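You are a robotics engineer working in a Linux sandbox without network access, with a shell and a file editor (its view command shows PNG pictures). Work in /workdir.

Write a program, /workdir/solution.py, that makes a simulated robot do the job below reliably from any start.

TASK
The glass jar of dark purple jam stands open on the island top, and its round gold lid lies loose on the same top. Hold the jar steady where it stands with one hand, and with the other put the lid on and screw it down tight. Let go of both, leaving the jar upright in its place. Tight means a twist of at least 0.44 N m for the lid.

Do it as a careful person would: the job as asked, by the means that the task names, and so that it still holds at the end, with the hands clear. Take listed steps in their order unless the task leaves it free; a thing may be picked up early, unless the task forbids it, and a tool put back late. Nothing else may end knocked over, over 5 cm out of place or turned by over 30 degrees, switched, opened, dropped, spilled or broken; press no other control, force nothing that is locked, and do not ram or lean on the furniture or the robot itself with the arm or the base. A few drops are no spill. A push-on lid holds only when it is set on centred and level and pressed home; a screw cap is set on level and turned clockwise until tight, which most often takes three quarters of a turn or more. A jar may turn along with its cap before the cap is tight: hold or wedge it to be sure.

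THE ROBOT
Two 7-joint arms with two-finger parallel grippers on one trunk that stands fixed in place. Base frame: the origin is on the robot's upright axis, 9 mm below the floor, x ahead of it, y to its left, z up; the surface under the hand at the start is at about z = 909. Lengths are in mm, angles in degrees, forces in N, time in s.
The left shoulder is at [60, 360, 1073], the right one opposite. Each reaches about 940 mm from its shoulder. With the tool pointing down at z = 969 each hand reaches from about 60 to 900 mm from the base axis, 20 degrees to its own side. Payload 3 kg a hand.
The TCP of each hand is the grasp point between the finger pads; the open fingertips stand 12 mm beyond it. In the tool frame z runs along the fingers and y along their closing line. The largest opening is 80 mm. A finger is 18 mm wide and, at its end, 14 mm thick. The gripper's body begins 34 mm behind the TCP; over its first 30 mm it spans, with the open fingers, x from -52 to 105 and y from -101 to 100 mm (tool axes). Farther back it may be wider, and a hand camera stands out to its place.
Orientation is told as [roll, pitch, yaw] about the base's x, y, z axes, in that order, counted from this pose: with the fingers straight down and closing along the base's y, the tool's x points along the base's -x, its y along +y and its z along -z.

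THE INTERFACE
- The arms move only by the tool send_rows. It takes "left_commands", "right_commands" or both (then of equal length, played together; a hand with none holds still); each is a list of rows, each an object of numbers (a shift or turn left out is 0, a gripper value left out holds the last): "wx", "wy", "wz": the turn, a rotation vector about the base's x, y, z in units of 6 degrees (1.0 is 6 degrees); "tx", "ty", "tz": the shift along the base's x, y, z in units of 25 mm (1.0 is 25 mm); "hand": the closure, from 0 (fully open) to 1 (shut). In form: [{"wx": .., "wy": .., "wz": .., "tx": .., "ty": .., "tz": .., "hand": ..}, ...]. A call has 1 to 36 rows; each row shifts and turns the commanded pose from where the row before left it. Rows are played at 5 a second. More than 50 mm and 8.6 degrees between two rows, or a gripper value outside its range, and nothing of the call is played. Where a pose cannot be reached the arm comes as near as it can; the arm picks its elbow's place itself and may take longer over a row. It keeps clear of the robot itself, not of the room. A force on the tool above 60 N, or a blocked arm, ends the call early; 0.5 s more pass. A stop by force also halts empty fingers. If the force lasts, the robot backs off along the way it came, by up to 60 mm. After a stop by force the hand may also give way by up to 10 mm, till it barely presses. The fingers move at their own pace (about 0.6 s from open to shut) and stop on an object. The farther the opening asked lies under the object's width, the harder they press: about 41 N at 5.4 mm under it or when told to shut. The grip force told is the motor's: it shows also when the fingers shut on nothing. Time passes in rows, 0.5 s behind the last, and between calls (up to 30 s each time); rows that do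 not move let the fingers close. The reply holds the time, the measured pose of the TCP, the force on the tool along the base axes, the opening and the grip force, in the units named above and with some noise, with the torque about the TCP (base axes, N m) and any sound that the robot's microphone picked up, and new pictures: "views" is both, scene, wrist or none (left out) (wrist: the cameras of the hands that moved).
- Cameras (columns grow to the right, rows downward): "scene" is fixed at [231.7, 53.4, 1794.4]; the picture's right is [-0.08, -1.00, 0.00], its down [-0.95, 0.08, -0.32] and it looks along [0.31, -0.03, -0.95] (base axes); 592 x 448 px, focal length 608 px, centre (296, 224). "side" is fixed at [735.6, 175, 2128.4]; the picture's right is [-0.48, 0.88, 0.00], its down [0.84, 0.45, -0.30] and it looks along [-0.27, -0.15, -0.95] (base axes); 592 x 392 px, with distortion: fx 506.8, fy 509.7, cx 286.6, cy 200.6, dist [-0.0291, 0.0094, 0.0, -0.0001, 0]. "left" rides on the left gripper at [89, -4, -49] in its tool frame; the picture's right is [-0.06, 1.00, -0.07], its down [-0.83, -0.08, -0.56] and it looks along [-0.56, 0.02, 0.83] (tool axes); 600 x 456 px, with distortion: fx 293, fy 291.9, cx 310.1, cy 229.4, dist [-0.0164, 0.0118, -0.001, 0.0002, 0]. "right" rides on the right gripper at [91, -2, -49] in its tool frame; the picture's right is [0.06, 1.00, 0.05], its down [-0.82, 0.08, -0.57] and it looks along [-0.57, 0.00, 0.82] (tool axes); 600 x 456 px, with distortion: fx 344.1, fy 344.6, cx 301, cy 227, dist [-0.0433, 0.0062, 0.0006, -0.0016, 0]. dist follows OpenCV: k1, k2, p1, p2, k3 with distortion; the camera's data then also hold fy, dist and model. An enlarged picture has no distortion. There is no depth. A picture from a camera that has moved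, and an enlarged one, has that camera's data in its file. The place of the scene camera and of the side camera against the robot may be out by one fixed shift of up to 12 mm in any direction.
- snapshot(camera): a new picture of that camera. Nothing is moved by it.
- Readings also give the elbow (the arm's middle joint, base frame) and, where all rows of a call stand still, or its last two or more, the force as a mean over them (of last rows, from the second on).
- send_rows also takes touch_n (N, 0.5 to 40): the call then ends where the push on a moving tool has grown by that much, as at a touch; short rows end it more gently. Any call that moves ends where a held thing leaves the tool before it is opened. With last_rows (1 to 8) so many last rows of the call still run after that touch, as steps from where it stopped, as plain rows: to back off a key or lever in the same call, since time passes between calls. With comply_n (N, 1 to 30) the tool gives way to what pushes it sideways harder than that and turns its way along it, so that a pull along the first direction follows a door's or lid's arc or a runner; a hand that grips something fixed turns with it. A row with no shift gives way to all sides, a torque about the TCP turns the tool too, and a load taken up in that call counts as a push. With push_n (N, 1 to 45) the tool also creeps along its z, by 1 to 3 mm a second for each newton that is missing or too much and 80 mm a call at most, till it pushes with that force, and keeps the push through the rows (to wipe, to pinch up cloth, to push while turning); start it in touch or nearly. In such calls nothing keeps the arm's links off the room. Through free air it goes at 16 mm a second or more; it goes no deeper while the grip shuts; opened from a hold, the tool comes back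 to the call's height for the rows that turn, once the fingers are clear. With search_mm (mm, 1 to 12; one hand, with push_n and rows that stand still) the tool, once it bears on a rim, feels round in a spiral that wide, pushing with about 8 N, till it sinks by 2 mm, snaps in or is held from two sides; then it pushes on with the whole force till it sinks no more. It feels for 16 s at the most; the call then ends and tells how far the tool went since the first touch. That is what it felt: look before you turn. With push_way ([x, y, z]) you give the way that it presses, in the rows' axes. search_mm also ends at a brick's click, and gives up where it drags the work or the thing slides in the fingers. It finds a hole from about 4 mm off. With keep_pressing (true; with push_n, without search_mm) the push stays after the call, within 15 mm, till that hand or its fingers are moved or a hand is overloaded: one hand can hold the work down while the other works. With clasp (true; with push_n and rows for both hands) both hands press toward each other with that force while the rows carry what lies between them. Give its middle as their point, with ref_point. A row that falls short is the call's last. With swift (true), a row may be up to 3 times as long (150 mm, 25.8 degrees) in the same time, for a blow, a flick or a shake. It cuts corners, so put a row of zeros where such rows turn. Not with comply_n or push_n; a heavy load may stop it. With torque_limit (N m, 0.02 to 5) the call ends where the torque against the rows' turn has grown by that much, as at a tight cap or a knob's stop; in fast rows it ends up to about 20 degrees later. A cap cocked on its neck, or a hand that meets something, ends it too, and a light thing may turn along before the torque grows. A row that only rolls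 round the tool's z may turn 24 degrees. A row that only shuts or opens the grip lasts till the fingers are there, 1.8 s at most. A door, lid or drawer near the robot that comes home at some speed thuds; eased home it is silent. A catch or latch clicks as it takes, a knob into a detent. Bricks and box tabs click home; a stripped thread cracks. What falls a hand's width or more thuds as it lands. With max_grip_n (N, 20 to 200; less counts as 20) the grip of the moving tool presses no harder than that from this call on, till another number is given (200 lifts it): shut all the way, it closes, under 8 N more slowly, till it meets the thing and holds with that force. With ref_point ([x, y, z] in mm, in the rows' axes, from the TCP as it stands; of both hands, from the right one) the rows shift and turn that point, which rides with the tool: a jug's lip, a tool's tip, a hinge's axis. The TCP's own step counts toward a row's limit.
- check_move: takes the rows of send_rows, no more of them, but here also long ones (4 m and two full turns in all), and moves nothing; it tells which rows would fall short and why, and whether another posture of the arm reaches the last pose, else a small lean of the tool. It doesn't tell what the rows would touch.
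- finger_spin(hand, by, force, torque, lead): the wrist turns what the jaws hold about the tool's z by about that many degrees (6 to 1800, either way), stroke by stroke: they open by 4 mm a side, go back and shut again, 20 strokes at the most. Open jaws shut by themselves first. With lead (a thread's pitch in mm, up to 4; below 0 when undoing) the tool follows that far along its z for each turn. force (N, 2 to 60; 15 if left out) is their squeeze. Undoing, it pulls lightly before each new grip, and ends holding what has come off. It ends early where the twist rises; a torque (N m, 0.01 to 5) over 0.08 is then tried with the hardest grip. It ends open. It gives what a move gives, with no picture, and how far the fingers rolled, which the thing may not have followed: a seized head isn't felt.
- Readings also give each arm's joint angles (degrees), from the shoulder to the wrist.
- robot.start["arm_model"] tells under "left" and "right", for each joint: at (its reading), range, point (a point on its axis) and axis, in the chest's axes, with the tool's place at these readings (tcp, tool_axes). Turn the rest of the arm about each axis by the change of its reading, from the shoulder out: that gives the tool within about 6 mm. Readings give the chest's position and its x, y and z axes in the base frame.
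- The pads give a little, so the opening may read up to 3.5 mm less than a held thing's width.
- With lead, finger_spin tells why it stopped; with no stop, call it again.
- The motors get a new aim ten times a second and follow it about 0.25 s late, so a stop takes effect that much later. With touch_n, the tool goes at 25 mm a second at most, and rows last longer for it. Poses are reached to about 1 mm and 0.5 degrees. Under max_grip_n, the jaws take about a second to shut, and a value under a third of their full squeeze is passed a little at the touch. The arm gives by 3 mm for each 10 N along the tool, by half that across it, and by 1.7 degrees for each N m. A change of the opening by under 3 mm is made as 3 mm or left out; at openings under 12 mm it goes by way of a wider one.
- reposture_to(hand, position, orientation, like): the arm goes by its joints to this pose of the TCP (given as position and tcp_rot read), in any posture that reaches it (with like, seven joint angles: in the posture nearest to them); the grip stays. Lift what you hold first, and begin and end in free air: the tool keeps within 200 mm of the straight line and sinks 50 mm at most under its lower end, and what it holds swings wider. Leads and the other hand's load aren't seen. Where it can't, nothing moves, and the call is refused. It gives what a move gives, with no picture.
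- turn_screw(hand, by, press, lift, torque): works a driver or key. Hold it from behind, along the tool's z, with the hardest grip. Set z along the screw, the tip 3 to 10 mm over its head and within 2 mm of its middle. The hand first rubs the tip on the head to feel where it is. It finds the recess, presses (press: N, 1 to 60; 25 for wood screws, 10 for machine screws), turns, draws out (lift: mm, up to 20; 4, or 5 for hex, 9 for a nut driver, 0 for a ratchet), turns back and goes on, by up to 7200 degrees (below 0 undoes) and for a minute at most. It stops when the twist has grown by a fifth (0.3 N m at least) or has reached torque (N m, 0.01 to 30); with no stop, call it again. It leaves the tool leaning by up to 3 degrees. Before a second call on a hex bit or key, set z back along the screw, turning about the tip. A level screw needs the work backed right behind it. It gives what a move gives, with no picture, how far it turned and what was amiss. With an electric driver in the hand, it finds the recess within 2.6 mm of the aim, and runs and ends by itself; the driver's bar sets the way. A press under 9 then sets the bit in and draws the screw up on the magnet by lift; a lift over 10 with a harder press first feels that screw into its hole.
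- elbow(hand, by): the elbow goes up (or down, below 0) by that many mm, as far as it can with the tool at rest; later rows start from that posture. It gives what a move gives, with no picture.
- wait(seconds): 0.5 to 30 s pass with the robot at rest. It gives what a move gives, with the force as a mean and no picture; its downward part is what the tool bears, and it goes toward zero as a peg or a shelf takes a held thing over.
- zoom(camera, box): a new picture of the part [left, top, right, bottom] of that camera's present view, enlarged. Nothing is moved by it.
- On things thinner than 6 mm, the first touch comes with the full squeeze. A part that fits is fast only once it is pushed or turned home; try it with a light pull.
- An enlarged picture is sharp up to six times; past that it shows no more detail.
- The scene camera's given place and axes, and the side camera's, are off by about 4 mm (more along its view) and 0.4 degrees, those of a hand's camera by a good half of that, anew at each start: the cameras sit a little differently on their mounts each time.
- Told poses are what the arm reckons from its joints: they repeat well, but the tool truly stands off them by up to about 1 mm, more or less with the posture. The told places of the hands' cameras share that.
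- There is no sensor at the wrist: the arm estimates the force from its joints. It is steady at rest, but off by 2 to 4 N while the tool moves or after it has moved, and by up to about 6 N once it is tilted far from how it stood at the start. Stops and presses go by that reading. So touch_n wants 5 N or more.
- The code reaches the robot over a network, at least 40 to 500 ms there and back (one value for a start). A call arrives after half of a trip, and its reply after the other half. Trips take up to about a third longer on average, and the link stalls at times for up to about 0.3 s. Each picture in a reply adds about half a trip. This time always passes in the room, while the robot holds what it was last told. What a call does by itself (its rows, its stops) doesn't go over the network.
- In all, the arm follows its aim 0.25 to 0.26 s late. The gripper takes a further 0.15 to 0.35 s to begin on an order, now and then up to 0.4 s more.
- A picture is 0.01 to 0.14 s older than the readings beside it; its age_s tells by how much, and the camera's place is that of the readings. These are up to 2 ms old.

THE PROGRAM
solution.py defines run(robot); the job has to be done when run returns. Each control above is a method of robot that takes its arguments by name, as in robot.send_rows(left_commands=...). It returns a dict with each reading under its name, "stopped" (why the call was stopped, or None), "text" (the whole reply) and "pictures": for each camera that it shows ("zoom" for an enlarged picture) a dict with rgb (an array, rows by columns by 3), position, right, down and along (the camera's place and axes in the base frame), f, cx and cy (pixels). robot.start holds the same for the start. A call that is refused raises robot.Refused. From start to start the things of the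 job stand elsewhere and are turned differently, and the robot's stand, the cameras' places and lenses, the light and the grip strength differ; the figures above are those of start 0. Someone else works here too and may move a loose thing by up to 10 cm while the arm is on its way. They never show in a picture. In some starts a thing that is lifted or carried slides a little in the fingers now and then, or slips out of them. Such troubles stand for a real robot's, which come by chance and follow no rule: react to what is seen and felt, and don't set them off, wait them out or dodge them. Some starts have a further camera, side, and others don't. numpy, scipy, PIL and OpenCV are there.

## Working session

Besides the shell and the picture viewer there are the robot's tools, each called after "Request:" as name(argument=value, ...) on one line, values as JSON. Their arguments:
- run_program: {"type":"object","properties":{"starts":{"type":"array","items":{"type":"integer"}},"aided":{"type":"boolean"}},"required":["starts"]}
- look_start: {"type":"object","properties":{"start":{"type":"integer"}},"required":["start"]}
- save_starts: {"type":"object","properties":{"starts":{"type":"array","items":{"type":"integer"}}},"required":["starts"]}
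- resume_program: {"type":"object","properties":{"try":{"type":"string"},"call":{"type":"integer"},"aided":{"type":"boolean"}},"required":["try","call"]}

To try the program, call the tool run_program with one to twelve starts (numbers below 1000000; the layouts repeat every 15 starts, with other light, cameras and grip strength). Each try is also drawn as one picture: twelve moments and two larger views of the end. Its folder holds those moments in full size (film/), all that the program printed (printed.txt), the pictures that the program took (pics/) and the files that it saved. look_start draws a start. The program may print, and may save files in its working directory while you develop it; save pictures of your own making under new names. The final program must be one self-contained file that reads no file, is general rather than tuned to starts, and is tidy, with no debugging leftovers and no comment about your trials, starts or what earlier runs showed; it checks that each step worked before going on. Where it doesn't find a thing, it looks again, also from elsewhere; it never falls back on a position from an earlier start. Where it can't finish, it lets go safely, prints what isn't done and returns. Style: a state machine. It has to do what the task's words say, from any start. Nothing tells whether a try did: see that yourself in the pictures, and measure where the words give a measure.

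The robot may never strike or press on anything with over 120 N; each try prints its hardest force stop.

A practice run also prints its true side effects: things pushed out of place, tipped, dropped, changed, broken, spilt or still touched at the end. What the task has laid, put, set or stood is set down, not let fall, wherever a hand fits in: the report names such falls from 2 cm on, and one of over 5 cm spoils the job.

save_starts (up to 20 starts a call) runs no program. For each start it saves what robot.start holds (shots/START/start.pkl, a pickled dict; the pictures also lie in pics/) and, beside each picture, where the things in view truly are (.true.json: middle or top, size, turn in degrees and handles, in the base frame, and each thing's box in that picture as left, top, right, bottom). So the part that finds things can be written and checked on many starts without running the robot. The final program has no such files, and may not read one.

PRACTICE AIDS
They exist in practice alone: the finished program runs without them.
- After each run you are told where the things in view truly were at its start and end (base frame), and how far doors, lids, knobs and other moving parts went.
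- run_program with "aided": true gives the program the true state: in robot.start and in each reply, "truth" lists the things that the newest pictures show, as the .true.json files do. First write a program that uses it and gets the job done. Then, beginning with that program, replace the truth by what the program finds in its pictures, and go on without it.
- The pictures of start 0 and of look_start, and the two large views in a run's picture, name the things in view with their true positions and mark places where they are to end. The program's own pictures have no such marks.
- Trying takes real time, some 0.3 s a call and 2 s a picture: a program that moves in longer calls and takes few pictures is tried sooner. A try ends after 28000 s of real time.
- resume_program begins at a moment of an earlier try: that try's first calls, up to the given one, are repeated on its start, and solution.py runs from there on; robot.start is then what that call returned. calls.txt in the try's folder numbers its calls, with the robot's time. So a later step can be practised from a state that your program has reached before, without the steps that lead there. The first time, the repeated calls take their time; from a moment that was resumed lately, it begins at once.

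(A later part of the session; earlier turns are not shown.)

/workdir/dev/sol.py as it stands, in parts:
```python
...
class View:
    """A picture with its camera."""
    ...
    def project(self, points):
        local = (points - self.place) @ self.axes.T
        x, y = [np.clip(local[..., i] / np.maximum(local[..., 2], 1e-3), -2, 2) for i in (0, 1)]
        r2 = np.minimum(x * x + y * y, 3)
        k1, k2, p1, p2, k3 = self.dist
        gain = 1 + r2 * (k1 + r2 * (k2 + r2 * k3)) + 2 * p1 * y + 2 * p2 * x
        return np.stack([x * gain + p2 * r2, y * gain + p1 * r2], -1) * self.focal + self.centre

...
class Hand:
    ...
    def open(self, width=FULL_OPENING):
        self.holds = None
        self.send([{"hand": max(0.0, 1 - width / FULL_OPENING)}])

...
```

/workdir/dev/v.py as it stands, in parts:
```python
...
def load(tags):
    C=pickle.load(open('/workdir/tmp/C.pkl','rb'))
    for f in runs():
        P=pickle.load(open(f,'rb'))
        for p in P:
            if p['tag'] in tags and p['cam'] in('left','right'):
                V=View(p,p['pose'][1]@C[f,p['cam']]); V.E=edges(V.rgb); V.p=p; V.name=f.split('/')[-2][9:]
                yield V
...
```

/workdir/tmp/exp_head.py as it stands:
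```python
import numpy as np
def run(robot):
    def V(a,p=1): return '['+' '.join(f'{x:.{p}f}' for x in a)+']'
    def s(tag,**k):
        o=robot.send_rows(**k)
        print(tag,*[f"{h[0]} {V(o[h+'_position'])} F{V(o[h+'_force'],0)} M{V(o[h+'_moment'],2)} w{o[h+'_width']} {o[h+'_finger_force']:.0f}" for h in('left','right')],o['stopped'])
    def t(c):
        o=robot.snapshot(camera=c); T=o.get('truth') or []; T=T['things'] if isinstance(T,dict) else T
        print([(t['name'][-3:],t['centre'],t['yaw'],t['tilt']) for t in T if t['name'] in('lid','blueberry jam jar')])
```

Request:
run_program(starts=[40,42,43,44,45,46,47,48,49,50,53,56], aided=true)

```text
start 40: the program ran to its end; ended at 209 s after 100 calls; force stops 0; side effects: none; picture: runs/026_start40/film.png
truly, at the start (base frame, mm): blueberry jam jar middle [586.0, 1.0, 1004.0], turned -84.0 degrees; lid middle [678.0, 203.0, 959.0], turned -58.0 degrees
truly, at the end (base frame, mm): blueberry jam jar middle [587.0, 1.0, 1004.0], turned -87.0 degrees
truly, parts that move: left island drawer slides from 0 (shut) to 349 (open) mm: 0 at the start, 0 to 0 on the way, 0 at the end
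HOLD_JAR: the lid left the left hand
The lid went on by 276 degrees, to a twist of about 0.98 N m.

start 42: the program ran to its end; ended at 183 s after 82 calls; force stops 0; side effects: none; picture: runs/026_start42/film.png
truly, at the start (base frame, mm): blueberry jam jar middle [718.0, -61.0, 1030.0], turned -12.0 degrees; felt pad middle [696.0, -344.0, 979.0], turned -108.0 degrees; felt pad middle [702.0, -381.0, 979.0], turned -71.0 degrees; felt pad middle [731.0, -338.0, 979.0], turned -34.0 degrees; felt pad backing card middle [728.0, -358.0, 977.0], turned -80.0 degrees; felt pad middle [738.0, -375.0, 979.0], turned 3.0 degrees; lid middle [704.0, 74.0, 984.0], turned -93.0 degrees; bare wooden block middle [730.0, -488.0, 998.0], turned -62.0 degrees; bare wooden block middle [692.0, -564.0, 998.0], turned -109.0 degrees
truly, at the end (base frame, mm): blueberry jam jar middle [717.0, -60.0, 1030.0], turned -12.0 degrees
truly, parts that move: left island drawer slides from 0 (shut) to 356 (open) mm: 0 at the start, 0 to 0 on the way, 0 at the end
The lid went on by 274 degrees, to a twist of about 1.18 N m.

start 43: the program ran to its end; ended at 161 s after 90 calls; force stops 0; side effects: none; picture: runs/026_start43/film.png
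truly, at the start (base frame, mm): blueberry jam jar middle [649.0, -149.0, 898.0], turned 95.0 degrees; lid middle [614.0, 98.0, 857.0], turned -85.0 degrees; felt pad middle [741.0, -282.0, 852.0], turned -105.0 degrees; felt pad middle [754.0, -252.0, 852.0], turned -142.0 degrees; bare wooden block middle [727.0, -452.0, 868.0], turned -127.0 degrees; felt pad middle [770.0, -294.0, 852.0], turned -31.0 degrees; felt pad backing card middle [771.0, -277.0, 850.0], turned -114.0 degrees; felt pad middle [783.0, -265.0, 852.0], turned -68.0 degrees; bare wooden block middle [799.0, -346.0, 868.0], turned -75.0 degrees; rhinestone strip middle [719.0, -540.0, 851.0], turned -114.0 degrees; rhinestone strip middle [729.0, -545.0, 851.0], turned -114.0 degrees
truly, at the end (base frame, mm): blueberry jam jar middle [648.0, -149.0, 898.0], turned 93.0 degrees
truly, parts that move: left island drawer slides from 0 (shut) to 313 (open) mm: 0 at the start, 0 to 0 on the way, 0 at the end
The lid went on by 279 degrees, to a twist of about 0.97 N m.

start 44: the program ran to its end; ended at 177 s after 83 calls; force stops 0; side effects: none; picture: runs/026_start44/film.png
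truly, at the start (base frame, mm): blueberry jam jar middle [546.0, -68.0, 951.0], turned 27.0 degrees; lid middle [674.0, 99.0, 906.0], turned -88.0 degrees; felt pad middle [724.0, -328.0, 901.0], turned -123.0 degrees; felt pad middle [721.0, -362.0, 901.0], turned -86.0 degrees; felt pad middle [757.0, -331.0, 901.0], turned -49.0 degrees; felt pad backing card middle [749.0, -347.0, 900.0], turned -95.0 degrees; felt pad middle [754.0, -365.0, 901.0], turned -12.0 degrees; bare wooden block middle [759.0, -423.0, 918.0], turned -132.0 degrees; bare wooden block middle [744.0, -542.0, 918.0], turned -116.0 degrees; gold wooden block middle [900.0, -433.0, 918.0], turned -15.0 degrees
truly, at the end (base frame, mm): blueberry jam jar middle [547.0, -70.0, 951.0], turned 19.0 degrees
truly, parts that move: left island drawer slides from 0 (shut) to 331 (open) mm: 0 at the start, 0 to 0 on the way, 0 at the end
The lid went on by 280 degrees, to a twist of about 1.08 N m.

start 45: the program ran to its end; ended at 728 s after 320 calls; force stops 0; side effects: none; picture: runs/026_start45/film.png
truly, at the start (base frame, mm): blueberry jam jar middle [493.0, -34.0, 963.0], turned 61.0 degrees; felt pad middle [750.0, -286.0, 911.0], turned -76.0 degrees; lid middle [643.0, 129.0, 917.0], turned -34.0 degrees; felt pad middle [775.0, -263.0, 911.0], turned -2.0 degrees; felt pad backing card middle [782.0, -280.0, 910.0], turned -48.0 degrees; felt pad middle [773.0, -311.0, 911.0], turned -39.0 degrees; felt pad middle [797.0, -288.0, 911.0], turned 35.0 degrees; left island drawer middle [633.0, -63.0, 755.0], slid to 0.0 (shut 0.0, open 329.0); jewelled tray foot middle [884.0, 73.0, 944.0], turned -80.0 degrees; bare wooden block middle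 [826.0, -422.0, 928.0], turned -39.0 degrees
truly, at the end (base frame, mm): blueberry jam jar middle [497.0, -40.0, 963.0], turned 143.0 degrees
truly, parts that move: left island drawer slides from 0 (shut) to 329 (open) mm: 0 at the start, 0 to 0 on the way, 0 at the end
HOLD_JAR: the lid left the right hand
LIFT_OFF: the lid does not come off the neck
LIFT_OFF: the lid does not come off the neck
LIFT_OFF: the lid does not come off the neck
LIFT_OFF: the lid does not come off the neck
TAKE_LID: the lid is no longer where it was seen
LIFT_OFF: the lid does not come off the neck
SHIFT_LID: the lid is no longer where it was seen
LIFT_OFF: the right hand shut to 56 mm where the lid should be
Not done: the lid is not screwed down tight (the right hand shut to 56 mm where the lid should be).

start 46: the program ran to its end; ended at 192 s after 86 calls; force stops 0; side effects: none; picture: runs/026_start46/film.png
truly, at the start (base frame, mm): blueberry jam jar middle [588.0, -295.0, 934.0], turned -60.0 degrees; lid middle [577.0, 167.0, 892.0], turned -123.0 degrees; bare wooden block middle [794.0, -351.0, 904.0], turned -73.0 degrees
truly, at the end (base frame, mm): blueberry jam jar middle [588.0, -294.0, 934.0], turned -61.0 degrees; lid middle [588.0, -294.0, 980.0], turned 34.0 degrees
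truly, parts that move: left island drawer slides from 0 (shut) to 326 (open) mm: 0 at the start, 0 to 0 on the way, 0 at the end
The lid went on by 279 degrees, to a twist of about 1.09 N m.

start 47: the program ran to its end; ended at 148 s after 82 calls; force stops 0; side effects: none; picture: runs/026_start47/film.png
truly, at the start (base frame, mm): blueberry jam jar middle [755.0, -102.0, 944.0], turned -129.0 degrees; lid middle [584.0, 142.0, 903.0], turned -82.0 degrees; jewelled tray foot middle [906.0, 175.0, 931.0], turned -72.0 degrees; bare wooden block middle [831.0, -286.0, 915.0], turned -92.0 degrees; felt pad middle [946.0, 186.0, 913.0], turned 117.0 degrees; bare wooden block middle [809.0, -391.0, 915.0], turned -148.0 degrees; felt pad middle [820.0, -174.0, 898.0], turned -83.0 degrees; felt pad middle [840.0, -201.0, 898.0], turned -46.0 degrees; felt pad backing card middle [852.0, -172.0, 897.0], turned -55.0 degrees; felt pad middle [847.0, -155.0, 898.0], turned -9.0 degrees
truly, at the end (base frame, mm): blueberry jam jar middle [754.0, -102.0, 944.0], turned -130.0 degrees
truly, parts that move: left island drawer slides from 0 (shut) to 324 (open) mm: 0 at the start, 0 to 0 on the way, 0 at the end
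The lid went on by 277 degrees, to a twist of about 1.14 N m.

start 48: the program ran to its end; ended at 162 s after 77 calls; force stops 0; side effects: none; picture: runs/026_start48/film.png
truly, at the start (base frame, mm): blueberry jam jar middle [687.0, 93.0, 958.0], turned -95.0 degrees; lid middle [568.0, 171.0, 915.0], turned -126.0 degrees; felt pad middle [843.0, -171.0, 910.0], turned -78.0 degrees; felt pad middle [868.0, -149.0, 910.0], turned -4.0 degrees; felt pad middle [864.0, -197.0, 910.0], turned -41.0 degrees; felt pad backing card middle [874.0, -166.0, 909.0], turned -50.0 degrees; felt pad middle [890.0, -176.0, 910.0], turned 33.0 degrees; bare wooden block middle [833.0, -343.0, 927.0], turned -73.0 degrees
truly, at the end (base frame, mm): blueberry jam jar middle [687.0, 93.0, 958.0], turned -96.0 degrees
truly, parts that move: left island drawer slides from 0 (shut) to 331 (open) mm: 0 at the start, 0 to 0 on the way, 0 at the end
The lid went on by 274 degrees, to a twist of about 1.09 N m.

start 49: the program ran to its end; ended at 147 s after 79 calls; force stops 0; side effects: none; picture: runs/026_start49/film.png
truly, at the start (base frame, mm): blueberry jam jar middle [676.0, -191.0, 907.0], turned -158.0 degrees; lid middle [695.0, 58.0, 864.0], turned -49.0 degrees; jewelled tray foot middle [895.0, 33.0, 890.0], turned -84.0 degrees; felt pad middle [669.0, -314.0, 859.0], turned -73.0 degrees; felt pad middle [692.0, -337.0, 859.0], turned -36.0 degrees; felt pad middle [691.0, -292.0, 859.0], turned 1.0 degrees; felt pad backing card middle [699.0, -307.0, 857.0], turned -45.0 degrees; felt pad middle [714.0, -315.0, 859.0], turned 38.0 degrees; felt pad middle [936.0, 36.0, 873.0], turned 105.0 degrees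; bare wooden block middle [712.0, -495.0, 875.0], turned -96.0 degrees; small mirror tile middle [758.0, -433.0, 860.0], turned -75.0 degrees; felt pad middle [948.0, -49.0, 873.0], turned 142.0 degrees; bare wooden block middle [794.0, -358.0, 875.0], turned -74.0 degrees; rhinestone strip middle [687.0, -584.0, 858.0], turned -68.0 degrees; rhinestone strip middle [697.0, -579.0, 858.0], turned -68.0 degrees; rhinestone strip middle [708.0, -575.0, 858.0], turned -68.0 degrees
truly, at the end (base frame, mm): blueberry jam jar middle [675.0, -191.0, 907.0], turned -159.0 degrees
truly, parts that move: left island drawer slides from 0 (shut) to 316 (open) mm: 0 at the start, 0 to 0 on the way, 0 at the end
The lid went on by 273 degrees, to a twist of about 1.18 N m.

start 50: the program ran to its end; ended at 149 s after 82 calls; force stops 0; side effects: none; picture: runs/026_start50/film.png
truly, at the start (base frame, mm): blueberry jam jar middle [683.0, -15.0, 1014.0], turned -107.0 degrees; lid middle [721.0, 126.0, 966.0], turned -98.0 degrees; felt pad middle [806.0, -278.0, 960.0], turned -63.0 degrees; felt pad middle [825.0, -249.0, 960.0], turned 11.0 degrees; felt pad backing card middle [837.0, -264.0, 959.0], turned -35.0 degrees; felt pad middle [835.0, -298.0, 960.0], turned -26.0 degrees
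truly, at the end (base frame, mm): blueberry jam jar middle [683.0, -14.0, 1014.0], turned -108.0 degrees
truly, parts that move: left island drawer slides from 0 (shut) to 349 (open) mm: 0 at the start, 0 to 0 on the way, 0 at the end
The lid went on by 273 degrees, to a twist of about 1.03 N m.

start 53: the program ran to its end; ended at 704 s after 309 calls; force stops 0; side effects: food was pushed out of place; food was moved or tipped; picture: runs/026_start53/film.png
truly, at the start (base frame, mm): blueberry jam jar middle [700.0, -50.0, 1011.0], turned 148.0 degrees; lid middle [600.0, 191.0, 961.0], turned -62.0 degrees
truly, at the end (base frame, mm): blueberry jam jar middle [741.0, -240.0, 1011.0], turned -34.0 degrees
truly, parts that move: left island drawer slides from 0 (shut) to 352 (open) mm: 0 at the start, 0 to 0 on the way, 0 at the end
SCREW: the lid left the right hand
LIFT_OFF: something is in the way of the right hand
LIFT_OFF: the jar left the left hand
LIFT_OFF: something is in the way of the right hand
HOLD_JAR: the jar does not sit deep enough between the fingers
LIFT_OFF: the jar left the left hand
LIFT_OFF: something is in the way of the right hand
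LIFT_OFF: the jar left the left hand
LIFT_OFF: the jar left the left hand
Not done: the lid is not screwed down tight (the jar left the left hand).

start 56: the program ran to its end; ended at 238 s after 126 calls; force stops 0; side effects: none; picture: runs/026_start56/film.png
truly, at the start (base frame, mm): blueberry jam jar middle [522.0, -380.0, 908.0], turned 39.0 degrees; felt pad middle [702.0, -366.0, 863.0], turned -95.0 degrees; felt pad middle [715.0, -395.0, 863.0], turned -58.0 degrees; bare wooden block middle [750.0, -546.0, 879.0], turned -88.0 degrees; felt pad backing card middle [732.0, -370.0, 861.0], turned -67.0 degrees; felt pad middle [731.0, -353.0, 863.0], turned -21.0 degrees; felt pad middle [744.0, -383.0, 863.0], turned 16.0 degrees; bare wooden block middle [779.0, -450.0, 879.0], turned -66.0 degrees; lid middle [624.0, 17.0, 867.0], turned -43.0 degrees; rhinestone strip middle [775.0, -636.0, 862.0], turned -115.0 degrees; rhinestone strip middle [785.0, -640.0, 862.0], turned -115.0 degrees
truly, at the end (base frame, mm): blueberry jam jar middle [522.0, -378.0, 908.0], turned 39.0 degrees; lid middle [522.0, -378.0, 951.0], turned 96.0 degrees
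truly, parts that move: left island drawer slides from 0 (shut) to 316 (open) mm: 0 at the start, 0 to 0 on the way, 0 at the end; right island drawer slides from 0 (shut) to 316 (open) mm: 0 at the start, 0 to 0 on the way, 0 at the end
The lid went on by 320 degrees, to a twist of about 0.87 N m.
```

```bash
cd /workdir; grep -n "left the tool" runs/026_start45/log.txt | cut -c1-30; sed -n '3,8p;24,82p' runs/026_start45/log.txt | cut -c1-165
```

```text
23:  38.9 hold_jar.stand_by.go
       pic 0 left jar[493 -34 963] tilt0 yaw61
       pic 1 right jar[493 -34 963] tilt0 yaw61
       found JAR [493.7 -34.8 908.8] r38.2 s0.77
       found LID [643.3 129.4 905.7] r31.4 s0.83
  11.0 take_lid.pick_up.come_over.park.go L [349.4 499.6 1299.6] [-0.1 0.1 0.0] F[0 -2 -0] Mz 0.16 0.07 w80.1 0
  14.7 take_lid.pick_up.come_over.go R [643.1 129.4 1060.0] [0.2 0.0 59.9] F[-2 1 0] Mz 0.09 0.18 w80.1 0
  40.0 recover.withdraw.open L [349.4 499.7 1299.6] [0.0 0.0 0.0] F[-0 -1 -1] Mz 0.23 0.04 w80.1 0
  41.8 recover.withdraw.open R [666.2 -73.2 1061.6] [0.1 -0.2 91.4] F[-1 1 -1] Mz 0.04 0.24 w80.1 0
  46.4 recover.withdraw.park.go R [349.8 -500.0 1299.3] [-0.3 -0.2 0.2] F[-0 -0 -1] Mz 0.06 0.25 w80.1 0
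  49.9 survey.go L [399.7 196.5 1329.2] [0.0 0.1 0.1] F[0 -1 1] Mz 0.03 0.13 w80.1 0
  49.9 survey.go R [400.4 -102.7 1330.7] [0.2 0.3 -0.1] F[-0 -1 -0] Mz 0.13 0.03 w80.1 0
       pic 4 left jar[493 -34 963] tilt0 yaw61
       pic 5 right jar[493 -34 963] tilt0 yaw61
       found JAR [493.4 -34.6 909.2] r38.1 s0.78
       found LID None
  56.8 survey.go L [470.6 68.6 1330.8] [0.0 0.0 0.0] F[-1 -1 0] Mz 0.12 0.11 w80.1 0
  56.8 survey.go R [469.8 -232.9 1330.2] [0.0 -0.1 0.0] F[-1 1 -0] Mz 0.11 0.12 w80.1 0
       pic 6 left jar[493 -34 963] tilt0 yaw61
       pic 7 right jar[493 -34 963] tilt0 yaw61
       found LID None
  62.9 survey.go L [469.5 326.3 1329.7] [0.0 0.0 0.1] F[1 -1 -1] Mz 0.02 0.12 w80.1 0
  62.9 survey.go R [470.5 27.0 1329.7] [-0.1 -0.1 0.0] F[-1 0 0] Mz 0.12 0.02 w80.1 0
       pic 8 left jar[493 -34 963] tilt0 yaw61
       pic 9 right jar[493 -34 963] tilt0 yaw61
       found LID [492.9 -33.8 1002.4] r30.8 s0.73
  68.9 hold_jar.park.go L [349.7 500.3 1300.3] [-0.1 0.0 0.0] F[-0 -1 0] Mz 0.08 0.0 w80.1 0
  73.3 hold_jar.stand_by.go R [468.1 -163.7 1062.3] [0.2 -0.2 92.4] F[-1 1 3] Mz 0.12 0.15 w80.1 0
  77.2 hold_jar.go L [486.5 105.5 1103.3] [0.1 69.9 92.8] F[-0 0 -2] Mz 0.13 -0.04 w80.1 0
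       pic 10 left jar[493 -34 963] tilt0 yaw61 lid[655 38 917] tilt180 yaw33
       fit hold_jar JAR n1 [492.6 -33.2 909.2] r37.8 s0.82
  79.5 hold_jar.go L [489.1 57.4 1015.1] [-54.0 89.8 38.7] F[-0 -0 -2] Mz -0.23 -0.03 w80.1 0
       pic 11 left jar[493 -34 963] tilt0 yaw61 lid[655 38 917] tilt180 yaw33
       fit hold_jar JAR n1 [493.2 -32.8 909.2] r37.5 s0.78
       fit hold_jar JAR n2 [493.1 -34.1 907.3] r37.9 s0.79
  83.9 hold_jar.go_guarded.feel L [490.7 20.9 973.8] [-42.0 89.8 50.7] F[-0 1 -1] Mz -0.14 -0.01 w80.1 0
       pic 12 left jar[493 -34 963] tilt0 yaw61 lid[655 38 917] tilt180 yaw33
       fit hold_jar JAR n1 [493.0 -33.7 907.3] r37.9 s0.80
       fit hold_jar JAR n3 [493.0 -34.6 906.1] r38.2 s0.79
  86.2 hold_jar.go L [491.0 5.5 971.6] [-43.1 89.8 49.6] F[1 0 -3] Mz -0.19 -0.01 w80.1 0
  88.7 hold_jar.go_guarded.feel L [492.2 -23.7 971.4] [-37.8 89.8 54.9] F[1 2 -2] Mz -0.16 -0.01 w80.1 0
  90.7 hold_jar.grasp L [492.7 -23.9 971.6] [125.9 89.9 -141.4] F[0 1 -4] Mz 0.08 0.0 w74.6 32
       pic 13 left jar[493 -34 963] tilt0 yaw61 lid[655 38 917] tilt180 yaw33
       fit hold_jar JAR n1 [492.6 -34.2 906.1] r38.2 s0.48
  92.3 lift_off.open R [468.1 -163.1 1061.4] [0.2 -0.2 92.4] F[-1 1 -1] Mz -0.01 0.07 w80.1 0
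  94.8 lift_off.go R [493.3 -34.5 1058.6] [-0.4 0.1 47.7] F[1 2 -2] Mz -0.03 0.05 w80.1 0
  97.4 lift_off.go_guarded.feel R [493.5 -34.1 1023.7] [-0.3 0.2 47.8] F[-2 -1 0] Mz 0.01 0.08 w80.1 0
  98.7 lift_off.regrip.go R [493.3 -35.1 1024.9] [0.1 0.2 47.8] F[-1 -0 1] Mz 0.1 0.04 w80.1 0
 100.7 lift_off.regrip.grasp R [493.1 -34.8 1024.9] [0.2 0.2 47.8] F[-3 1 1] Mz 0.01 0.07 w55.7 31
 104.5 lift_off R [493.6 -35.4 1026.1] [0.1 0.3 135.7] F[-0 0 -1] Mz -1.17 1.27 w57.2 31
 106.0 lift_off.regrip.open R [492.9 -34.8 1025.7] [0.1 0.3 137.7] F[-1 -0 0] Mz 0.04 0.09 w73.0 0
 108.2 lift_off.regrip.go R [494.1 -35.4 1024.8] [0.3 -0.1 92.6] F[-1 1 0] Mz 0.08 0.11 w73.0 0
 109.5 lift_off.regrip.go R [493.2 -34.1 1024.8] [-0.4 -0.2 92.7] F[-0 -0 -1] Mz 0.0 0.09 w73.0 0
 111.5 lift_off.regrip.grasp R [492.9 -34.1 1024.8] [-0.3 -0.2 92.7] F[-1 -1 -2] Mz -0.04 0.1 w55.4 31
 113.8 lift_off.feel R [493.4 -34.8 1028.0] [-0.4 -0.2 92.7] F[-2 -0 -4] Mz 0.05 -0.04 w55.4 31 stopped in row 7 (right hand): the force on the tool changed by as mu
 115.2 recover.withdraw.open R [493.6 -35.0 1028.9] [-0.4 -0.2 92.7] F[-1 -0 -2] Mz -0.03 -0.02 w80.1 0
 116.9 recover.withdraw.rise_to.go R [493.8 -34.9 1048.1] [-0.4 -0.2 92.7] F[-0 1 -2] Mz -0.04 -0.02 w80.1 0
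 118.2 recover.withdraw.rise_to.go R [493.0 -33.9 1058.8] [-0.4 -0.2 92.7] F[-2 1 -3] Mz 0.14 -0.04 w80.1 0
 119.9 recover.withdraw.leave_jar.open L [493.1 -24.8 973.5] [10.6 89.9 103.3] F[0 -0 -2] Mz -0.08 0.15 w80.1 0
 122.5 recover.withdraw.leave_jar L [492.7 -25.2 968.2] [2.9 88.4 95.6] F[0 -1 -1] Mz -0.03 0.07 w80.1 0
 124.9 recover.withdraw.leave_jar.go L [491.2 5.0 968.2] [2.5 88.4 95.2] F[-0 -2 -3] Mz -0.04 0.08 w80.1 0
       pic 14 left jar[494 -35 963] tilt0 yaw78 lid[655 38 917] tilt180 yaw33
       fit recover.withdraw.leave_jar JAR n1 [493.9 -35.4 906.1] r38.2 s0.80
 127.8 recover.withdraw.leave_jar.go L [489.0 55.3 968.1] [3.0 88.4 95.6] F[0 -2 -2] Mz 0.04 0.08 w80.1 0
 130.3 recover.withdraw.stand_by.go R [469.7 -163.9 1057.6] [-0.1 0.1 92.7] F[-1 0 -1] Mz 0.08 0.15 w80.1 0
 132.3 recover.withdraw.go L [485.4 106.3 1102.4] [3.1 88.4 95.8] F[-1 -0 -3] Mz -0.03 0.0 w80.1 0
```

```bash
cd /workdir; python - <<'EOF'
import pickle,sys,cv2,numpy as np
sys.path.insert(0,'dev'); from sol import View
Q=pickle.load(open('runs/026_start45/Q.pkl','rb'))
ims=[]
for i in (4,5,6,7,8,9):
    x,y=View(Q[i]).project(np.array([655,38,917.])).astype(int)
    ims.append(cv2.resize(np.pad(Q[i]['rgb'],((50,50),(50,50),(0,0)))[y:y+100,x:x+100],None,fx=2.3,fy=2.3,interpolation=cv2.INTER_CUBIC))
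cv2.imwrite('tmp/a.jpg',np.hstack(ims)[:,:,::-1])
EOF
grep -A62 "hold_jar.grasp" runs/026_start53/log.txt | head -48 | cut -c1-175; echo; grep "hold_jar.grasp\|seat_lid\|screw.turn\|tighten " runs/026_start56/log.txt | cut -c1-175
```

```text
  59.0 hold_jar.grasp L [697.7 -35.1 1021.5] [167.0 89.8 -90.6] F[4 -5 4] Mz -0.26 0.05 w77.6 58
       pic 7 left jar[701 -50 1011] tilt0 yaw148 lid[594 -124 1101] tilt0 yaw-25
       fit hold_jar JAR n1 [701.8 -51.0 952.1] r40.4 s0.57
  62.2 seat_lid.go R [701.9 -51.1 1103.0] [-0.3 0.0 57.6] F[1 -1 0] Mz -0.02 -0.33 w66.6 58
       pic 8 right jar[701 -50 1011] tilt0 yaw148 lid[702 -51 1098] tilt0 yaw-70
  66.4 seat_lid.go R [701.6 -51.5 1103.5] [0.3 -0.4 147.1] F[0 1 1] Mz -0.02 -0.37 w66.6 58
       pic 9 right jar[700 -50 1011] tilt0 yaw148 lid[701 -51 1099] tilt0 yaw20
       fit seat_lid JAR n2 [699.9 -50.2 953.6] r40.4 s0.55
  68.7 seat_lid.go R [696.2 -55.8 1094.8] [0.2 0.1 147.6] F[1 -1 1] Mz 0.29 -0.41 w66.6 58
  72.9 seat_lid.feel R [695.9 -55.1 1081.1] [-0.2 -0.1 147.6] F[-0 0 -0] Mz 0.08 -0.23 w66.6 58 stopped in row 16 (right hand): the force on the tool changed by as mu
  74.3 seat_lid.go R [696.3 -55.8 1085.0] [0.3 0.5 147.6] F[-1 0 -1] Mz -0.01 -0.23 w66.6 58
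  75.6 seat_lid.go R [699.5 -50.8 1084.4] [-0.2 0.0 147.1] F[-0 0 -1] Mz -0.1 -0.17 w66.6 58
  77.0 seat_lid.go R [700.0 -49.6 1083.5] [-0.2 0.0 147.6] F[-0 0 0] Mz -0.02 -0.16 w66.6 58
  78.4 seat_lid.go R [700.1 -49.6 1084.4] [0.3 0.0 147.6] F[0 0 0] Mz 0.01 -0.25 w66.6 58
  81.6 seat_lid.feel R [701.2 -50.0 1072.8] [0.2 -0.1 147.6] F[1 3 -4] Mz 0.11 -0.26 w66.6 58 stopped in row 11 (right hand): the force on the tool changed by as mu
  83.2 screw.regrip.open R [700.1 -49.6 1074.9] [0.3 0.0 147.6] F[1 -0 0] Mz 0.08 -0.33 w79.7 0
  84.5 screw.regrip.go R [701.3 -50.8 1072.2] [0.3 0.0 147.1] F[0 -0 0] Mz 0.11 -0.32 w79.7 0
  85.8 screw.regrip.go R [701.7 -49.8 1073.5] [-0.2 0.0 147.6] F[0 1 -0] Mz -0.14 -0.3 w79.7 0
  87.2 screw.regrip.go R [700.6 -49.7 1072.3] [-0.2 -0.1 147.0] F[-0 0 0] Mz 0.04 -0.27 w79.7 0
  89.3 screw.regrip.grasp R [701.5 -49.9 1072.4] [-0.3 -0.1 147.1] F[2 0 0] Mz -0.12 -0.08 w66.9 58
  90.6 screw.turn R [702.0 -52.0 1072.6] [-0.1 0.0 144.7] F[7 1 1] Mz -1.38 1.02 w66.6 56 stopped in row 2 (right hand): the torque grew by the amount asked; th
  92.5 screw.turn R [703.9 -54.1 1072.6] [0.1 0.3 136.1] F[7 -4 5] Mz 0.34 -0.56 w65.2 48
  94.9 screw.regrip.open R [706.4 -57.5 1072.6] [0.5 0.6 135.0] F[-0 -0 1] Mz -0.05 -0.45 w79.9 0
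  96.4 screw.regrip.go R [696.5 -43.2 1069.2] [-0.5 -0.7 147.4] F[0 0 -0] Mz 0.04 -0.28 w79.9 0
  97.7 screw.regrip.go R [701.1 -50.4 1072.9] [-0.1 -0.1 147.3] F[-0 1 0] Mz 0.14 -0.22 w79.9 0
  99.8 screw.regrip.grasp R [701.2 -50.8 1072.9] [0.1 0.0 147.0] F[3 -0 1] Mz 0.46 -0.76 w66.6 58
 101.3 screw.turn R [701.6 -52.1 1072.9] [0.1 0.3 140.8] F[6 -3 1] Mz -0.21 0.05 w66.6 57 stopped in row 3 (right hand): the torque grew by the amount asked; th
 104.0 screw.turn R [704.5 -57.1 1073.0] [0.4 0.6 131.0] F[9 -10 6] Mz -0.21 -0.22 w62.4 47
 106.6 screw.regrip.open R [706.7 -60.3 1073.3] [0.4 0.7 131.2] F[1 -0 1] Mz -0.01 -0.36 w79.5 0
 108.3 screw.regrip.go R [694.9 -41.5 1068.3] [0.1 -0.3 147.5] F[0 -0 1] Mz 0.02 -0.33 w79.5 0
 109.7 screw.regrip.go R [701.2 -49.7 1072.3] [0.1 -0.4 147.5] F[-0 0 0] Mz 0.11 -0.31 w79.5 0
 111.8 screw.regrip.grasp R [701.3 -50.4 1072.9] [0.1 0.0 146.9] F[2 -1 1] Mz -0.82 0.63 w66.8 58
 113.1 screw.turn R [700.9 -51.4 1072.6] [0.3 0.1 144.5] F[0 0 1] Mz -0.31 0.14 w66.8 58 stopped in row 2 (right hand): the torque grew by the amount asked; th
 114.8 screw.turn R [701.8 -53.7 1072.7] [0.3 0.3 135.8] F[3 -5 4] Mz 0.66 -0.79 w65.9 53
 117.4 screw.regrip.open R [704.7 -57.3 1072.8] [0.6 0.4 133.2] F[1 0 -1] Mz 0.08 -0.33 w79.9 0
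 118.9 screw.regrip.go R [698.0 -44.3 1069.4] [-0.4 -0.2 149.1] F[0 -0 0] Mz 0.02 -0.11 w79.9 0
 120.3 screw.regrip.go R [700.8 -49.9 1072.2] [0.1 -0.2 147.5] F[0 -1 0] Mz 0.17 -0.28 w79.9 0
 122.1 screw.regrip.grasp R [701.8 -51.4 1072.3] [0.3 0.1 147.5] F[3 -3 0] Mz 0.3 -0.29 w66.1 53
 123.5 screw.turn R [705.2 -56.3 1073.4] [0.4 0.2 142.5] F[6 -4 -0] Mz -1.01 0.52 w60.5 55 stopped in row 3 (right hand): the torque grew by the amount asked; th
 125.3 screw.turn R [706.8 -60.3 1073.7] [0.7 0.7 132.8] F[10 -11 5] Mz -0.64 0.01 w54.3 54
 126.9 screw.regrip.open R [702.7 -53.1 1069.7] [0.4 0.3 132.9] F[0 0 1] Mz -0.05 -0.37 w79.7 0
 128.4 screw.regrip.go R [701.0 -49.5 1072.9] [0.1 0.2 147.7] F[0 0 1] Mz -0.01 -0.25 w79.7 0
 129.8 screw.regrip.go R [701.6 -51.0 1071.9] [0.2 -0.3 147.1] F[1 -0 1] Mz 0.11 -0.23 w79.7 0
 131.2 screw.regrip.go R [701.0 -49.6 1072.1] [-0.4 0.2 147.6] F[0 -0 0] Mz 0.09 -0.22 w79.7 0
 133.3 screw.regrip.grasp R [702.1 -51.3 1072.4] [0.1 0.2 147.0] F[4 -4 2] Mz -0.21 -0.23 w64.4 53
 134.7 screw.turn R [704.4 -55.3 1073.1] [0.4 0.5 143.9] F[4 -3 0] Mz -0.5 -0.04 w60.3 55 stopped in row 2 (right hand): the torque grew by the amount asked; th
 136.4 screw.turn R [705.8 -59.4 1073.5] [0.4 0.9 134.3] F[7 -10 6] Mz -0.28 0.03 w54.2 56
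 138.0 screw.regrip.open R [702.9 -52.5 1069.9] [0.0 0.5 134.5] F[-0 0 1] Mz -0.04 -0.38 w79.8 0

  62.7 hold_jar.grasp L [526.4 -371.0 917.5] [50.9 89.8 112.8] F[0 -2 0] Mz -0.26 0.08 w63.9 42
  65.4 seat_lid.go R [520.9 -380.3 988.1] [0.0 0.0 17.5] F[0 -1 0] Mz -0.03 -0.23 w53.4 40
  69.0 seat_lid.go R [521.0 -380.4 988.1] [0.0 -0.1 106.5] F[1 -0 0] Mz 0.06 -0.23 w53.4 40
       fit seat_lid JAR n2 [522.0 -379.5 860.7] r32.9 s0.63
  70.7 seat_lid.go R [514.8 -381.7 982.7] [0.0 -0.1 106.9] F[0 1 -1] Mz 0.06 -0.21 w53.4 40
  74.1 seat_lid.feel R [515.1 -381.3 970.0] [0.0 -0.1 106.9] F[-1 1 2] Mz 0.03 -0.23 w53.4 40 stopped in row 14 (right hand): the force on the tool changed by as mu
  75.2 seat_lid.go R [514.7 -381.4 973.9] [-0.2 0.2 107.2] F[1 0 -1] Mz 0.03 -0.25 w53.4 40
  76.4 seat_lid.go R [521.5 -378.2 973.2] [-0.2 0.2 107.2] F[-0 1 -1] Mz 0.08 -0.26 w53.4 40
  79.7 seat_lid.feel R [521.7 -378.4 963.5] [0.0 0.2 106.8] F[0 1 -2] Mz -0.06 -0.31 w53.4 40 stopped in row 13 (right hand): the force on the tool changed by as mu
  88.6 screw.turn R [522.8 -378.8 961.5] [-0.4 0.1 22.7] F[3 -3 7] Mz 0.04 -0.35 w53.7 41
 101.2 screw.turn R [521.9 -379.1 961.4] [0.1 0.1 23.1] F[-3 1 4] Mz 0.02 -0.35 w54.1 41
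 112.5 screw.turn R [522.1 -378.9 959.5] [0.1 0.3 23.1] F[-0 0 5] Mz 0.03 -0.4 w54.4 42
 122.9 screw.turn R [520.4 -377.7 958.6] [0.2 -0.2 89.4] F[1 -2 0] Mz -0.12 -0.24 w54.4 42 stopped in row 9 (right hand): the torque grew by the amount asked; th
 128.9 tighten R [521.3 -378.4 958.4] [0.0 -0.3 95.8] F[-3 -0 -2] Mz 0.11 -0.39 w53.7 42
 130.6 tighten R [520.7 -378.2 958.4] [0.2 -0.2 94.8] F[-3 3 0] Mz 0.19 -0.46 w53.7 42
 132.3 tighten R [519.8 -376.7 958.4] [0.3 -0.2 93.9] F[-7 6 -1] Mz 0.74 -0.86 w53.7 42
 134.0 tighten R [520.2 -377.1 958.6] [0.2 -0.1 92.6] F[-9 4 1] Mz 0.78 -0.83 w53.7 42
 135.7 tighten R [520.0 -377.5 958.9] [0.2 -0.2 91.2] F[-9 5 -0] Mz 0.88 -0.9 w54.1 42
 137.4 tighten R [519.6 -377.9 958.9] [0.1 -0.1 89.7] F[-9 3 0] Mz 0.92 -0.98 w54.1 42
 139.1 tighten R [520.0 -377.9 958.9] [0.2 -0.3 88.2] F[-8 -0 -1] Mz 0.95 -0.98 w54.1 42
 140.8 tighten R [520.6 -378.4 958.8] [0.2 -0.1 86.6] F[-7 -0 -0] Mz 0.87 -0.91 w54.4 42
 142.6 tighten R [520.3 -378.8 958.8] [0.1 0.0 85.0] F[-7 -1 1] Mz 0.86 -0.92 w54.4 42
 144.3 tighten R [520.2 -378.9 959.0] [0.1 0.2 83.4] F[-6 -1 2] Mz 0.83 -0.87 w54.4 42
 146.0 tighten R [519.8 -379.0 958.9] [0.0 0.3 81.7] F[-4 -2 -0] Mz 0.71 -0.8 w54.4 42
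 147.7 tighten R [520.3 -378.8 958.8] [0.1 0.0 80.2] F[-7 -2 0] Mz 0.68 -0.75 w54.4 42
 155.8 tighten R [520.4 -378.3 958.9] [0.3 0.2 81.3] F[-5 5 1] Mz 0.43 -0.43 w54.4 42
 157.5 tighten R [520.0 -377.9 958.9] [0.2 0.3 79.9] F[-5 3 -1] Mz 0.49 -0.51 w54.4 42
 159.2 tighten R [519.8 -378.0 958.8] [0.2 0.3 78.6] F[-6 2 1] Mz 0.56 -0.52 w54.4 42
 160.9 tighten R [520.0 -379.1 958.7] [0.2 0.3 76.7] F[-5 2 4] Mz 0.43 -0.46 w54.4 41
 162.7 tighten R [520.5 -379.1 958.5] [0.4 0.4 75.6] F[-6 1 2] Mz 0.34 -0.39 w54.1 41
 164.3 tighten R [520.5 -379.9 958.2] [0.1 0.3 73.5] F[-5 -0 1] Mz 0.22 -0.32 w53.7 39
 166.1 tighten R [520.2 -379.5 958.1] [0.2 0.4 72.2] F[-4 -0 1] Mz 0.32 -0.36 w53.7 39
 167.9 tighten R [519.7 -378.7 958.3] [0.1 0.3 71.1] F[-5 0 1] Mz 0.47 -0.51 w53.7 39
 169.6 tighten R [519.3 -378.6 958.3] [0.2 0.2 69.8] F[-8 2 1] Mz 0.71 -0.72 w53.7 38
 171.3 tighten R [519.0 -378.4 958.5] [0.2 0.3 68.4] F[-10 0 4] Mz 0.86 -0.79 w53.7 39
 173.0 tighten R [518.5 -378.4 958.4] [0.2 0.3 66.9] F[-9 1 2] Mz 0.82 -0.85 w53.7 39
 174.7 tighten R [518.7 -378.3 958.4] [0.2 0.2 65.8] F[-11 1 2] Mz 0.88 -0.86 w53.7 39
 184.2 tighten R [520.0 -377.0 958.1] [0.5 0.3 66.4] F[-5 6 1] Mz 0.27 -0.56 w54.1 42
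 185.9 tighten R [519.3 -375.6 958.1] [0.8 0.1 65.6] F[-8 7 4] Mz 0.7 -0.92 w54.1 42
 187.7 tighten R [519.1 -375.5 958.3] [0.8 0.3 64.2] F[-10 8 4] Mz 0.83 -1.04 w54.1 42
 189.4 tighten R [519.3 -376.2 958.6] [0.8 0.1 62.9] F[-11 7 5] Mz 0.74 -0.95 w54.1 42
 191.1 tighten R [519.2 -376.4 958.6] [0.6 0.3 61.2] F[-10 6 4] Mz 0.81 -0.98 w54.4 42
 192.8 tighten R [519.3 -376.9 958.7] [0.7 0.0 59.6] F[-11 5 2] Mz 0.92 -0.94 w54.4 42
 194.5 tighten R [519.4 -377.4 958.8] [0.7 0.2 58.2] F[-11 4 4] Mz 0.75 -0.87 w54.4 42
 196.2 tighten R [519.3 -377.2 958.8] [0.6 0.5 56.5] F[-10 2 3] Mz 0.72 -0.76 w54.4 42
 197.9 tighten R [519.2 -377.3 958.8] [0.4 0.5 54.9] F[-8 3 2] Mz 0.67 -0.65 w54.4 42
 199.7 tighten R [519.2 -377.6 958.7] [0.3 0.4 53.1] F[-8 4 2] Mz 0.54 -0.54 w54.4 42
 201.4 tighten R [519.7 -377.6 958.8] [0.4 0.3 51.6] F[-10 4 3] Mz 0.57 -0.54 w54.4 42
 203.1 tighten R [519.6 -377.7 958.6] [0.4 0.3 49.9] F[-10 3 2] Mz 0.48 -0.55 w54.1 42
```

View /workdir/tmp/a.jpg

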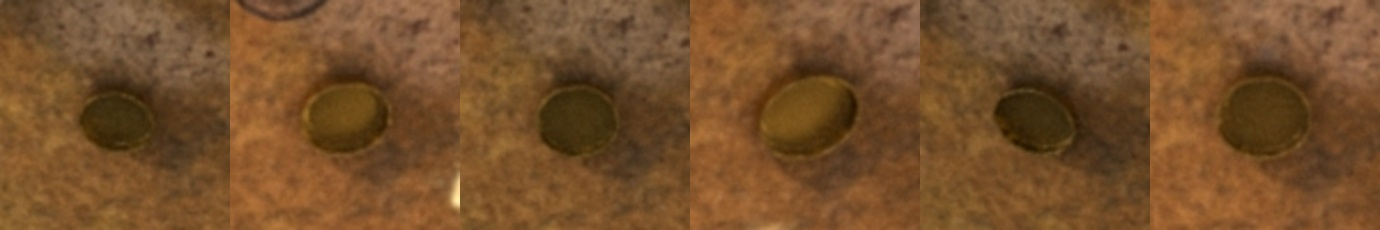

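```bash
cd /workdir; grep "pic \|hold_jar.grasp\|lift_off\|left the" runs/026_start53/log.txt | sed -n '5,42p' | cut -c1-150; grep -n " 8[0-9]\.[0-9] \| 9[0-9]\.[0-9] \| 5[0-9]\.[0-9] " runs/026_start53/calls.txt | tr '\n' ';'; python - <<'EOF'
import pickle,sys,cv2,numpy as np
Q=pickle.load(open('runs/026_start53/Q.pkl','rb'))
cv2.imwrite('tmp/a.jpg',np.hstack([Q[i]['rgb'] for i in (7,9,10)])[:,:,::-1])
EOF
```

```text
       pic 4 left jar[700 -50 1011] tilt0 yaw148 lid[594 -124 1101] tilt0 yaw-25
       pic 5 left jar[700 -50 1011] tilt0 yaw148 lid[595 -124 1101] tilt0 yaw-25
       pic 6 left jar[700 -50 1011] tilt0 yaw148 lid[594 -124 1101] tilt0 yaw-25
  59.0 hold_jar.grasp L [697.7 -35.1 1021.5] [167.0 89.8 -90.6] F[4 -5 4] Mz -0.26 0.05 w77.6 58
       pic 7 left jar[701 -50 1011] tilt0 yaw148 lid[594 -124 1101] tilt0 yaw-25
       pic 8 right jar[701 -50 1011] tilt0 yaw148 lid[702 -51 1098] tilt0 yaw-70
       pic 9 right jar[700 -50 1011] tilt0 yaw148 lid[701 -51 1099] tilt0 yaw20
 149.6 lift_off.open R [703.7 -54.2 1067.6] [0.0 0.1 132.4] F[-0 0 0] Mz 0.05 -0.41 w79.9 0
 152.7 lift_off.go R [700.3 -50.1 1111.4] [0.0 0.1 57.1] F[1 0 0] Mz 0.01 -0.38 w79.9 0
 155.1 lift_off.go_guarded.feel R [700.6 -50.0 1092.8] [0.2 0.1 57.2] F[-0 0 4] Mz 0.16 -0.25 w79.9 0 stopped in row 7 (right hand): the force on the 
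 156.8 lift_off.go_guarded.feel R [700.9 -50.1 1092.8] [0.1 0.1 57.2] F[0 1 2] Mz 0.14 -0.44 w79.9 0 stopped in row 3 (right hand): the force on the t
 158.5 lift_off.go_guarded.feel R [700.6 -49.6 1092.4] [0.2 0.1 57.2] F[0 1 1] Mz -0.06 -0.54 w79.9 0 stopped in row 3 (right hand): the force on the 
       pic 10 left jar[691 -73 1011] tilt0 yaw150 lid[686 -69 1070] tilt0 yaw19
       pic 11 left jar[691 -73 1011] tilt0 yaw150 lid[686 -69 1070] tilt0 yaw19
       pic 12 right jar[691 -73 1011] tilt0 yaw150 lid[686 -69 1070] tilt0 yaw19
       pic 13 left jar[691 -73 1011] tilt0 yaw150 lid[686 -69 1070] tilt0 yaw19
       pic 14 left jar[691 -73 1011] tilt0 yaw150 lid[686 -69 1070] tilt0 yaw19
       pic 15 left jar[691 -73 1011] tilt0 yaw150 lid[686 -69 1070] tilt0 yaw19
 220.2 hold_jar.grasp L [684.0 -59.8 1024.3] [148.9 90.0 -95.4] F[3 -2 3] Mz 0.16 0.14 w78.1 58
       pic 16 left jar[690 -74 1011] tilt0 yaw149 lid[686 -69 1070] tilt0 yaw18
 222.0 lift_off.open R [598.9 -162.3 1116.9] [0.0 0.1 115.4] F[1 -1 -0] Mz 0.13 -0.09 w79.9 0
 224.6 lift_off.go R [690.4 -71.6 1110.5] [-0.1 0.1 70.5] F[1 -0 1] Mz 0.05 -0.12 w79.9 0
 227.1 lift_off.go_guarded.feel R [691.1 -71.3 1080.4] [-0.1 0.1 70.6] F[-1 0 0] Mz 0.3 -0.29 w79.9 0
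 228.4 lift_off.regrip.go R [690.8 -71.5 1079.7] [-0.1 0.0 70.6] F[-0 0 0] Mz 0.05 -0.33 w79.9 0
 230.5 lift_off.regrip.grasp R [690.1 -71.2 1080.2] [0.2 0.0 70.5] F[-7 -2 3] Mz -0.49 1.08 w66.5 58
 232.5 lift_off R [698.9 -86.1 1080.9] [-1.4 1.6 92.9] F[10 -11 1] Mz -0.07 0.12 w66.6 58 stopped in row 6 (left hand): the held thing left the tool; 
       pic 17 left jar[710 -98 1011] tilt0 yaw-168 lid[704 -97 1070] tilt0 yaw61
       pic 18 left jar[710 -98 1011] tilt0 yaw-168 lid[704 -97 1070] tilt0 yaw61
       pic 19 right jar[710 -98 1011] tilt0 yaw-168 lid[704 -97 1070] tilt0 yaw61
       pic 20 left jar[710 -98 1011] tilt0 yaw-168 lid[704 -97 1070] tilt0 yaw61
       pic 21 left jar[710 -98 1011] tilt0 yaw-168 lid[704 -97 1070] tilt0 yaw61
       pic 22 left jar[710 -98 1011] tilt0 yaw-168 lid[704 -97 1070] tilt0 yaw61
 298.5 hold_jar.grasp L [702.7 -83.3 1023.5] [4.9 89.7 119.5] F[4 -4 5] Mz -0.1 0.15 w77.4 58
       pic 23 left jar[709 -98 1011] tilt0 yaw-168 lid[703 -98 1070] tilt0 yaw61
 300.4 lift_off.open R [619.7 -189.2 1108.3] [0.0 0.2 115.0] F[0 0 0] Mz 0.15 -0.05 w79.7 0
 302.9 lift_off.go R [710.3 -97.7 1110.6] [0.1 -0.1 69.9] F[0 -1 0] Mz -0.07 -0.04 w79.7 0
 305.5 lift_off.go_guarded.feel R [711.5 -97.8 1089.3] [0.2 -0.1 70.0] F[1 0 0] Mz 0.02 -0.03 w79.7 0 stopped in row 8 (right hand): the force on the 
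 307.0 lift_off.go_guarded.feel R [711.2 -97.3 1089.3] [0.2 -0.2 70.0] F[0 0 3] Mz 0.12 0.04 w79.7 0 stopped in row 3 (right hand): the force on the t
20:20 52.3 s send_rows;21:21 52.8 s snapshot;22:22 54.9 s send_rows;23:23 57.4 s send_rows;24:24 59.0 s send_rows;25:25 59.4 s snapshot;36:36 81.6 s send_rows;37:37 83.2 s send_rows;38:38 84.5 s send_rows;39:39 85.8 s send_rows;40:40 87.2 s send_rows;41:41 89.3 s send_rows;42:42 90.6 s send_rows;43:43 92.5 s send_rows;44:44 94.9 s send_rows;45:45 96.4 s send_rows;46:46 97.7 s send_rows;47:47 99.8 s send_rows;
```

View /workdir/tmp/a.jpg

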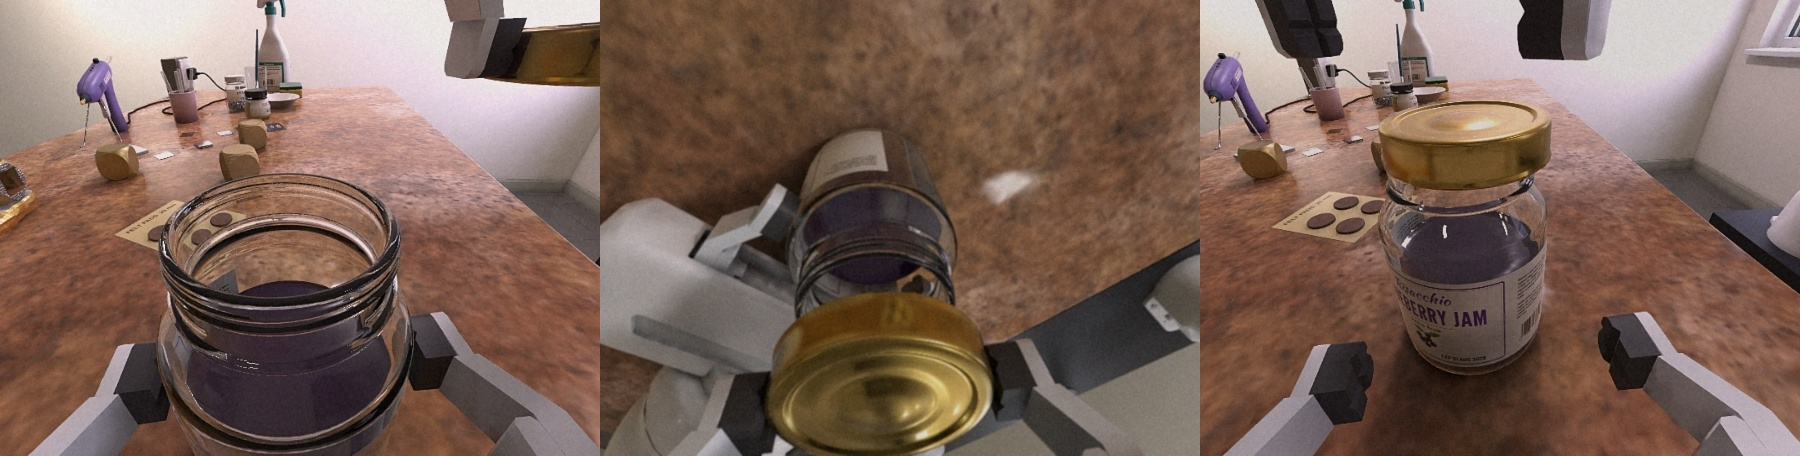

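```bash
cd /workdir; cp tmp/exp_head.py solution.py; cat >> solution.py <<'EOF'
    t('left')
    s('still',right_commands=[{},{}])
    s('open',right_commands=[{'hand':0}]); t('left')
    s('shut',right_commands=[{'hand':1}]); t('left')
    for i in range(3):
        s('turn',right_commands=[{'wz':-.5}]*2+[{}]); t('left')
EOF
```

```text
(no output)
```

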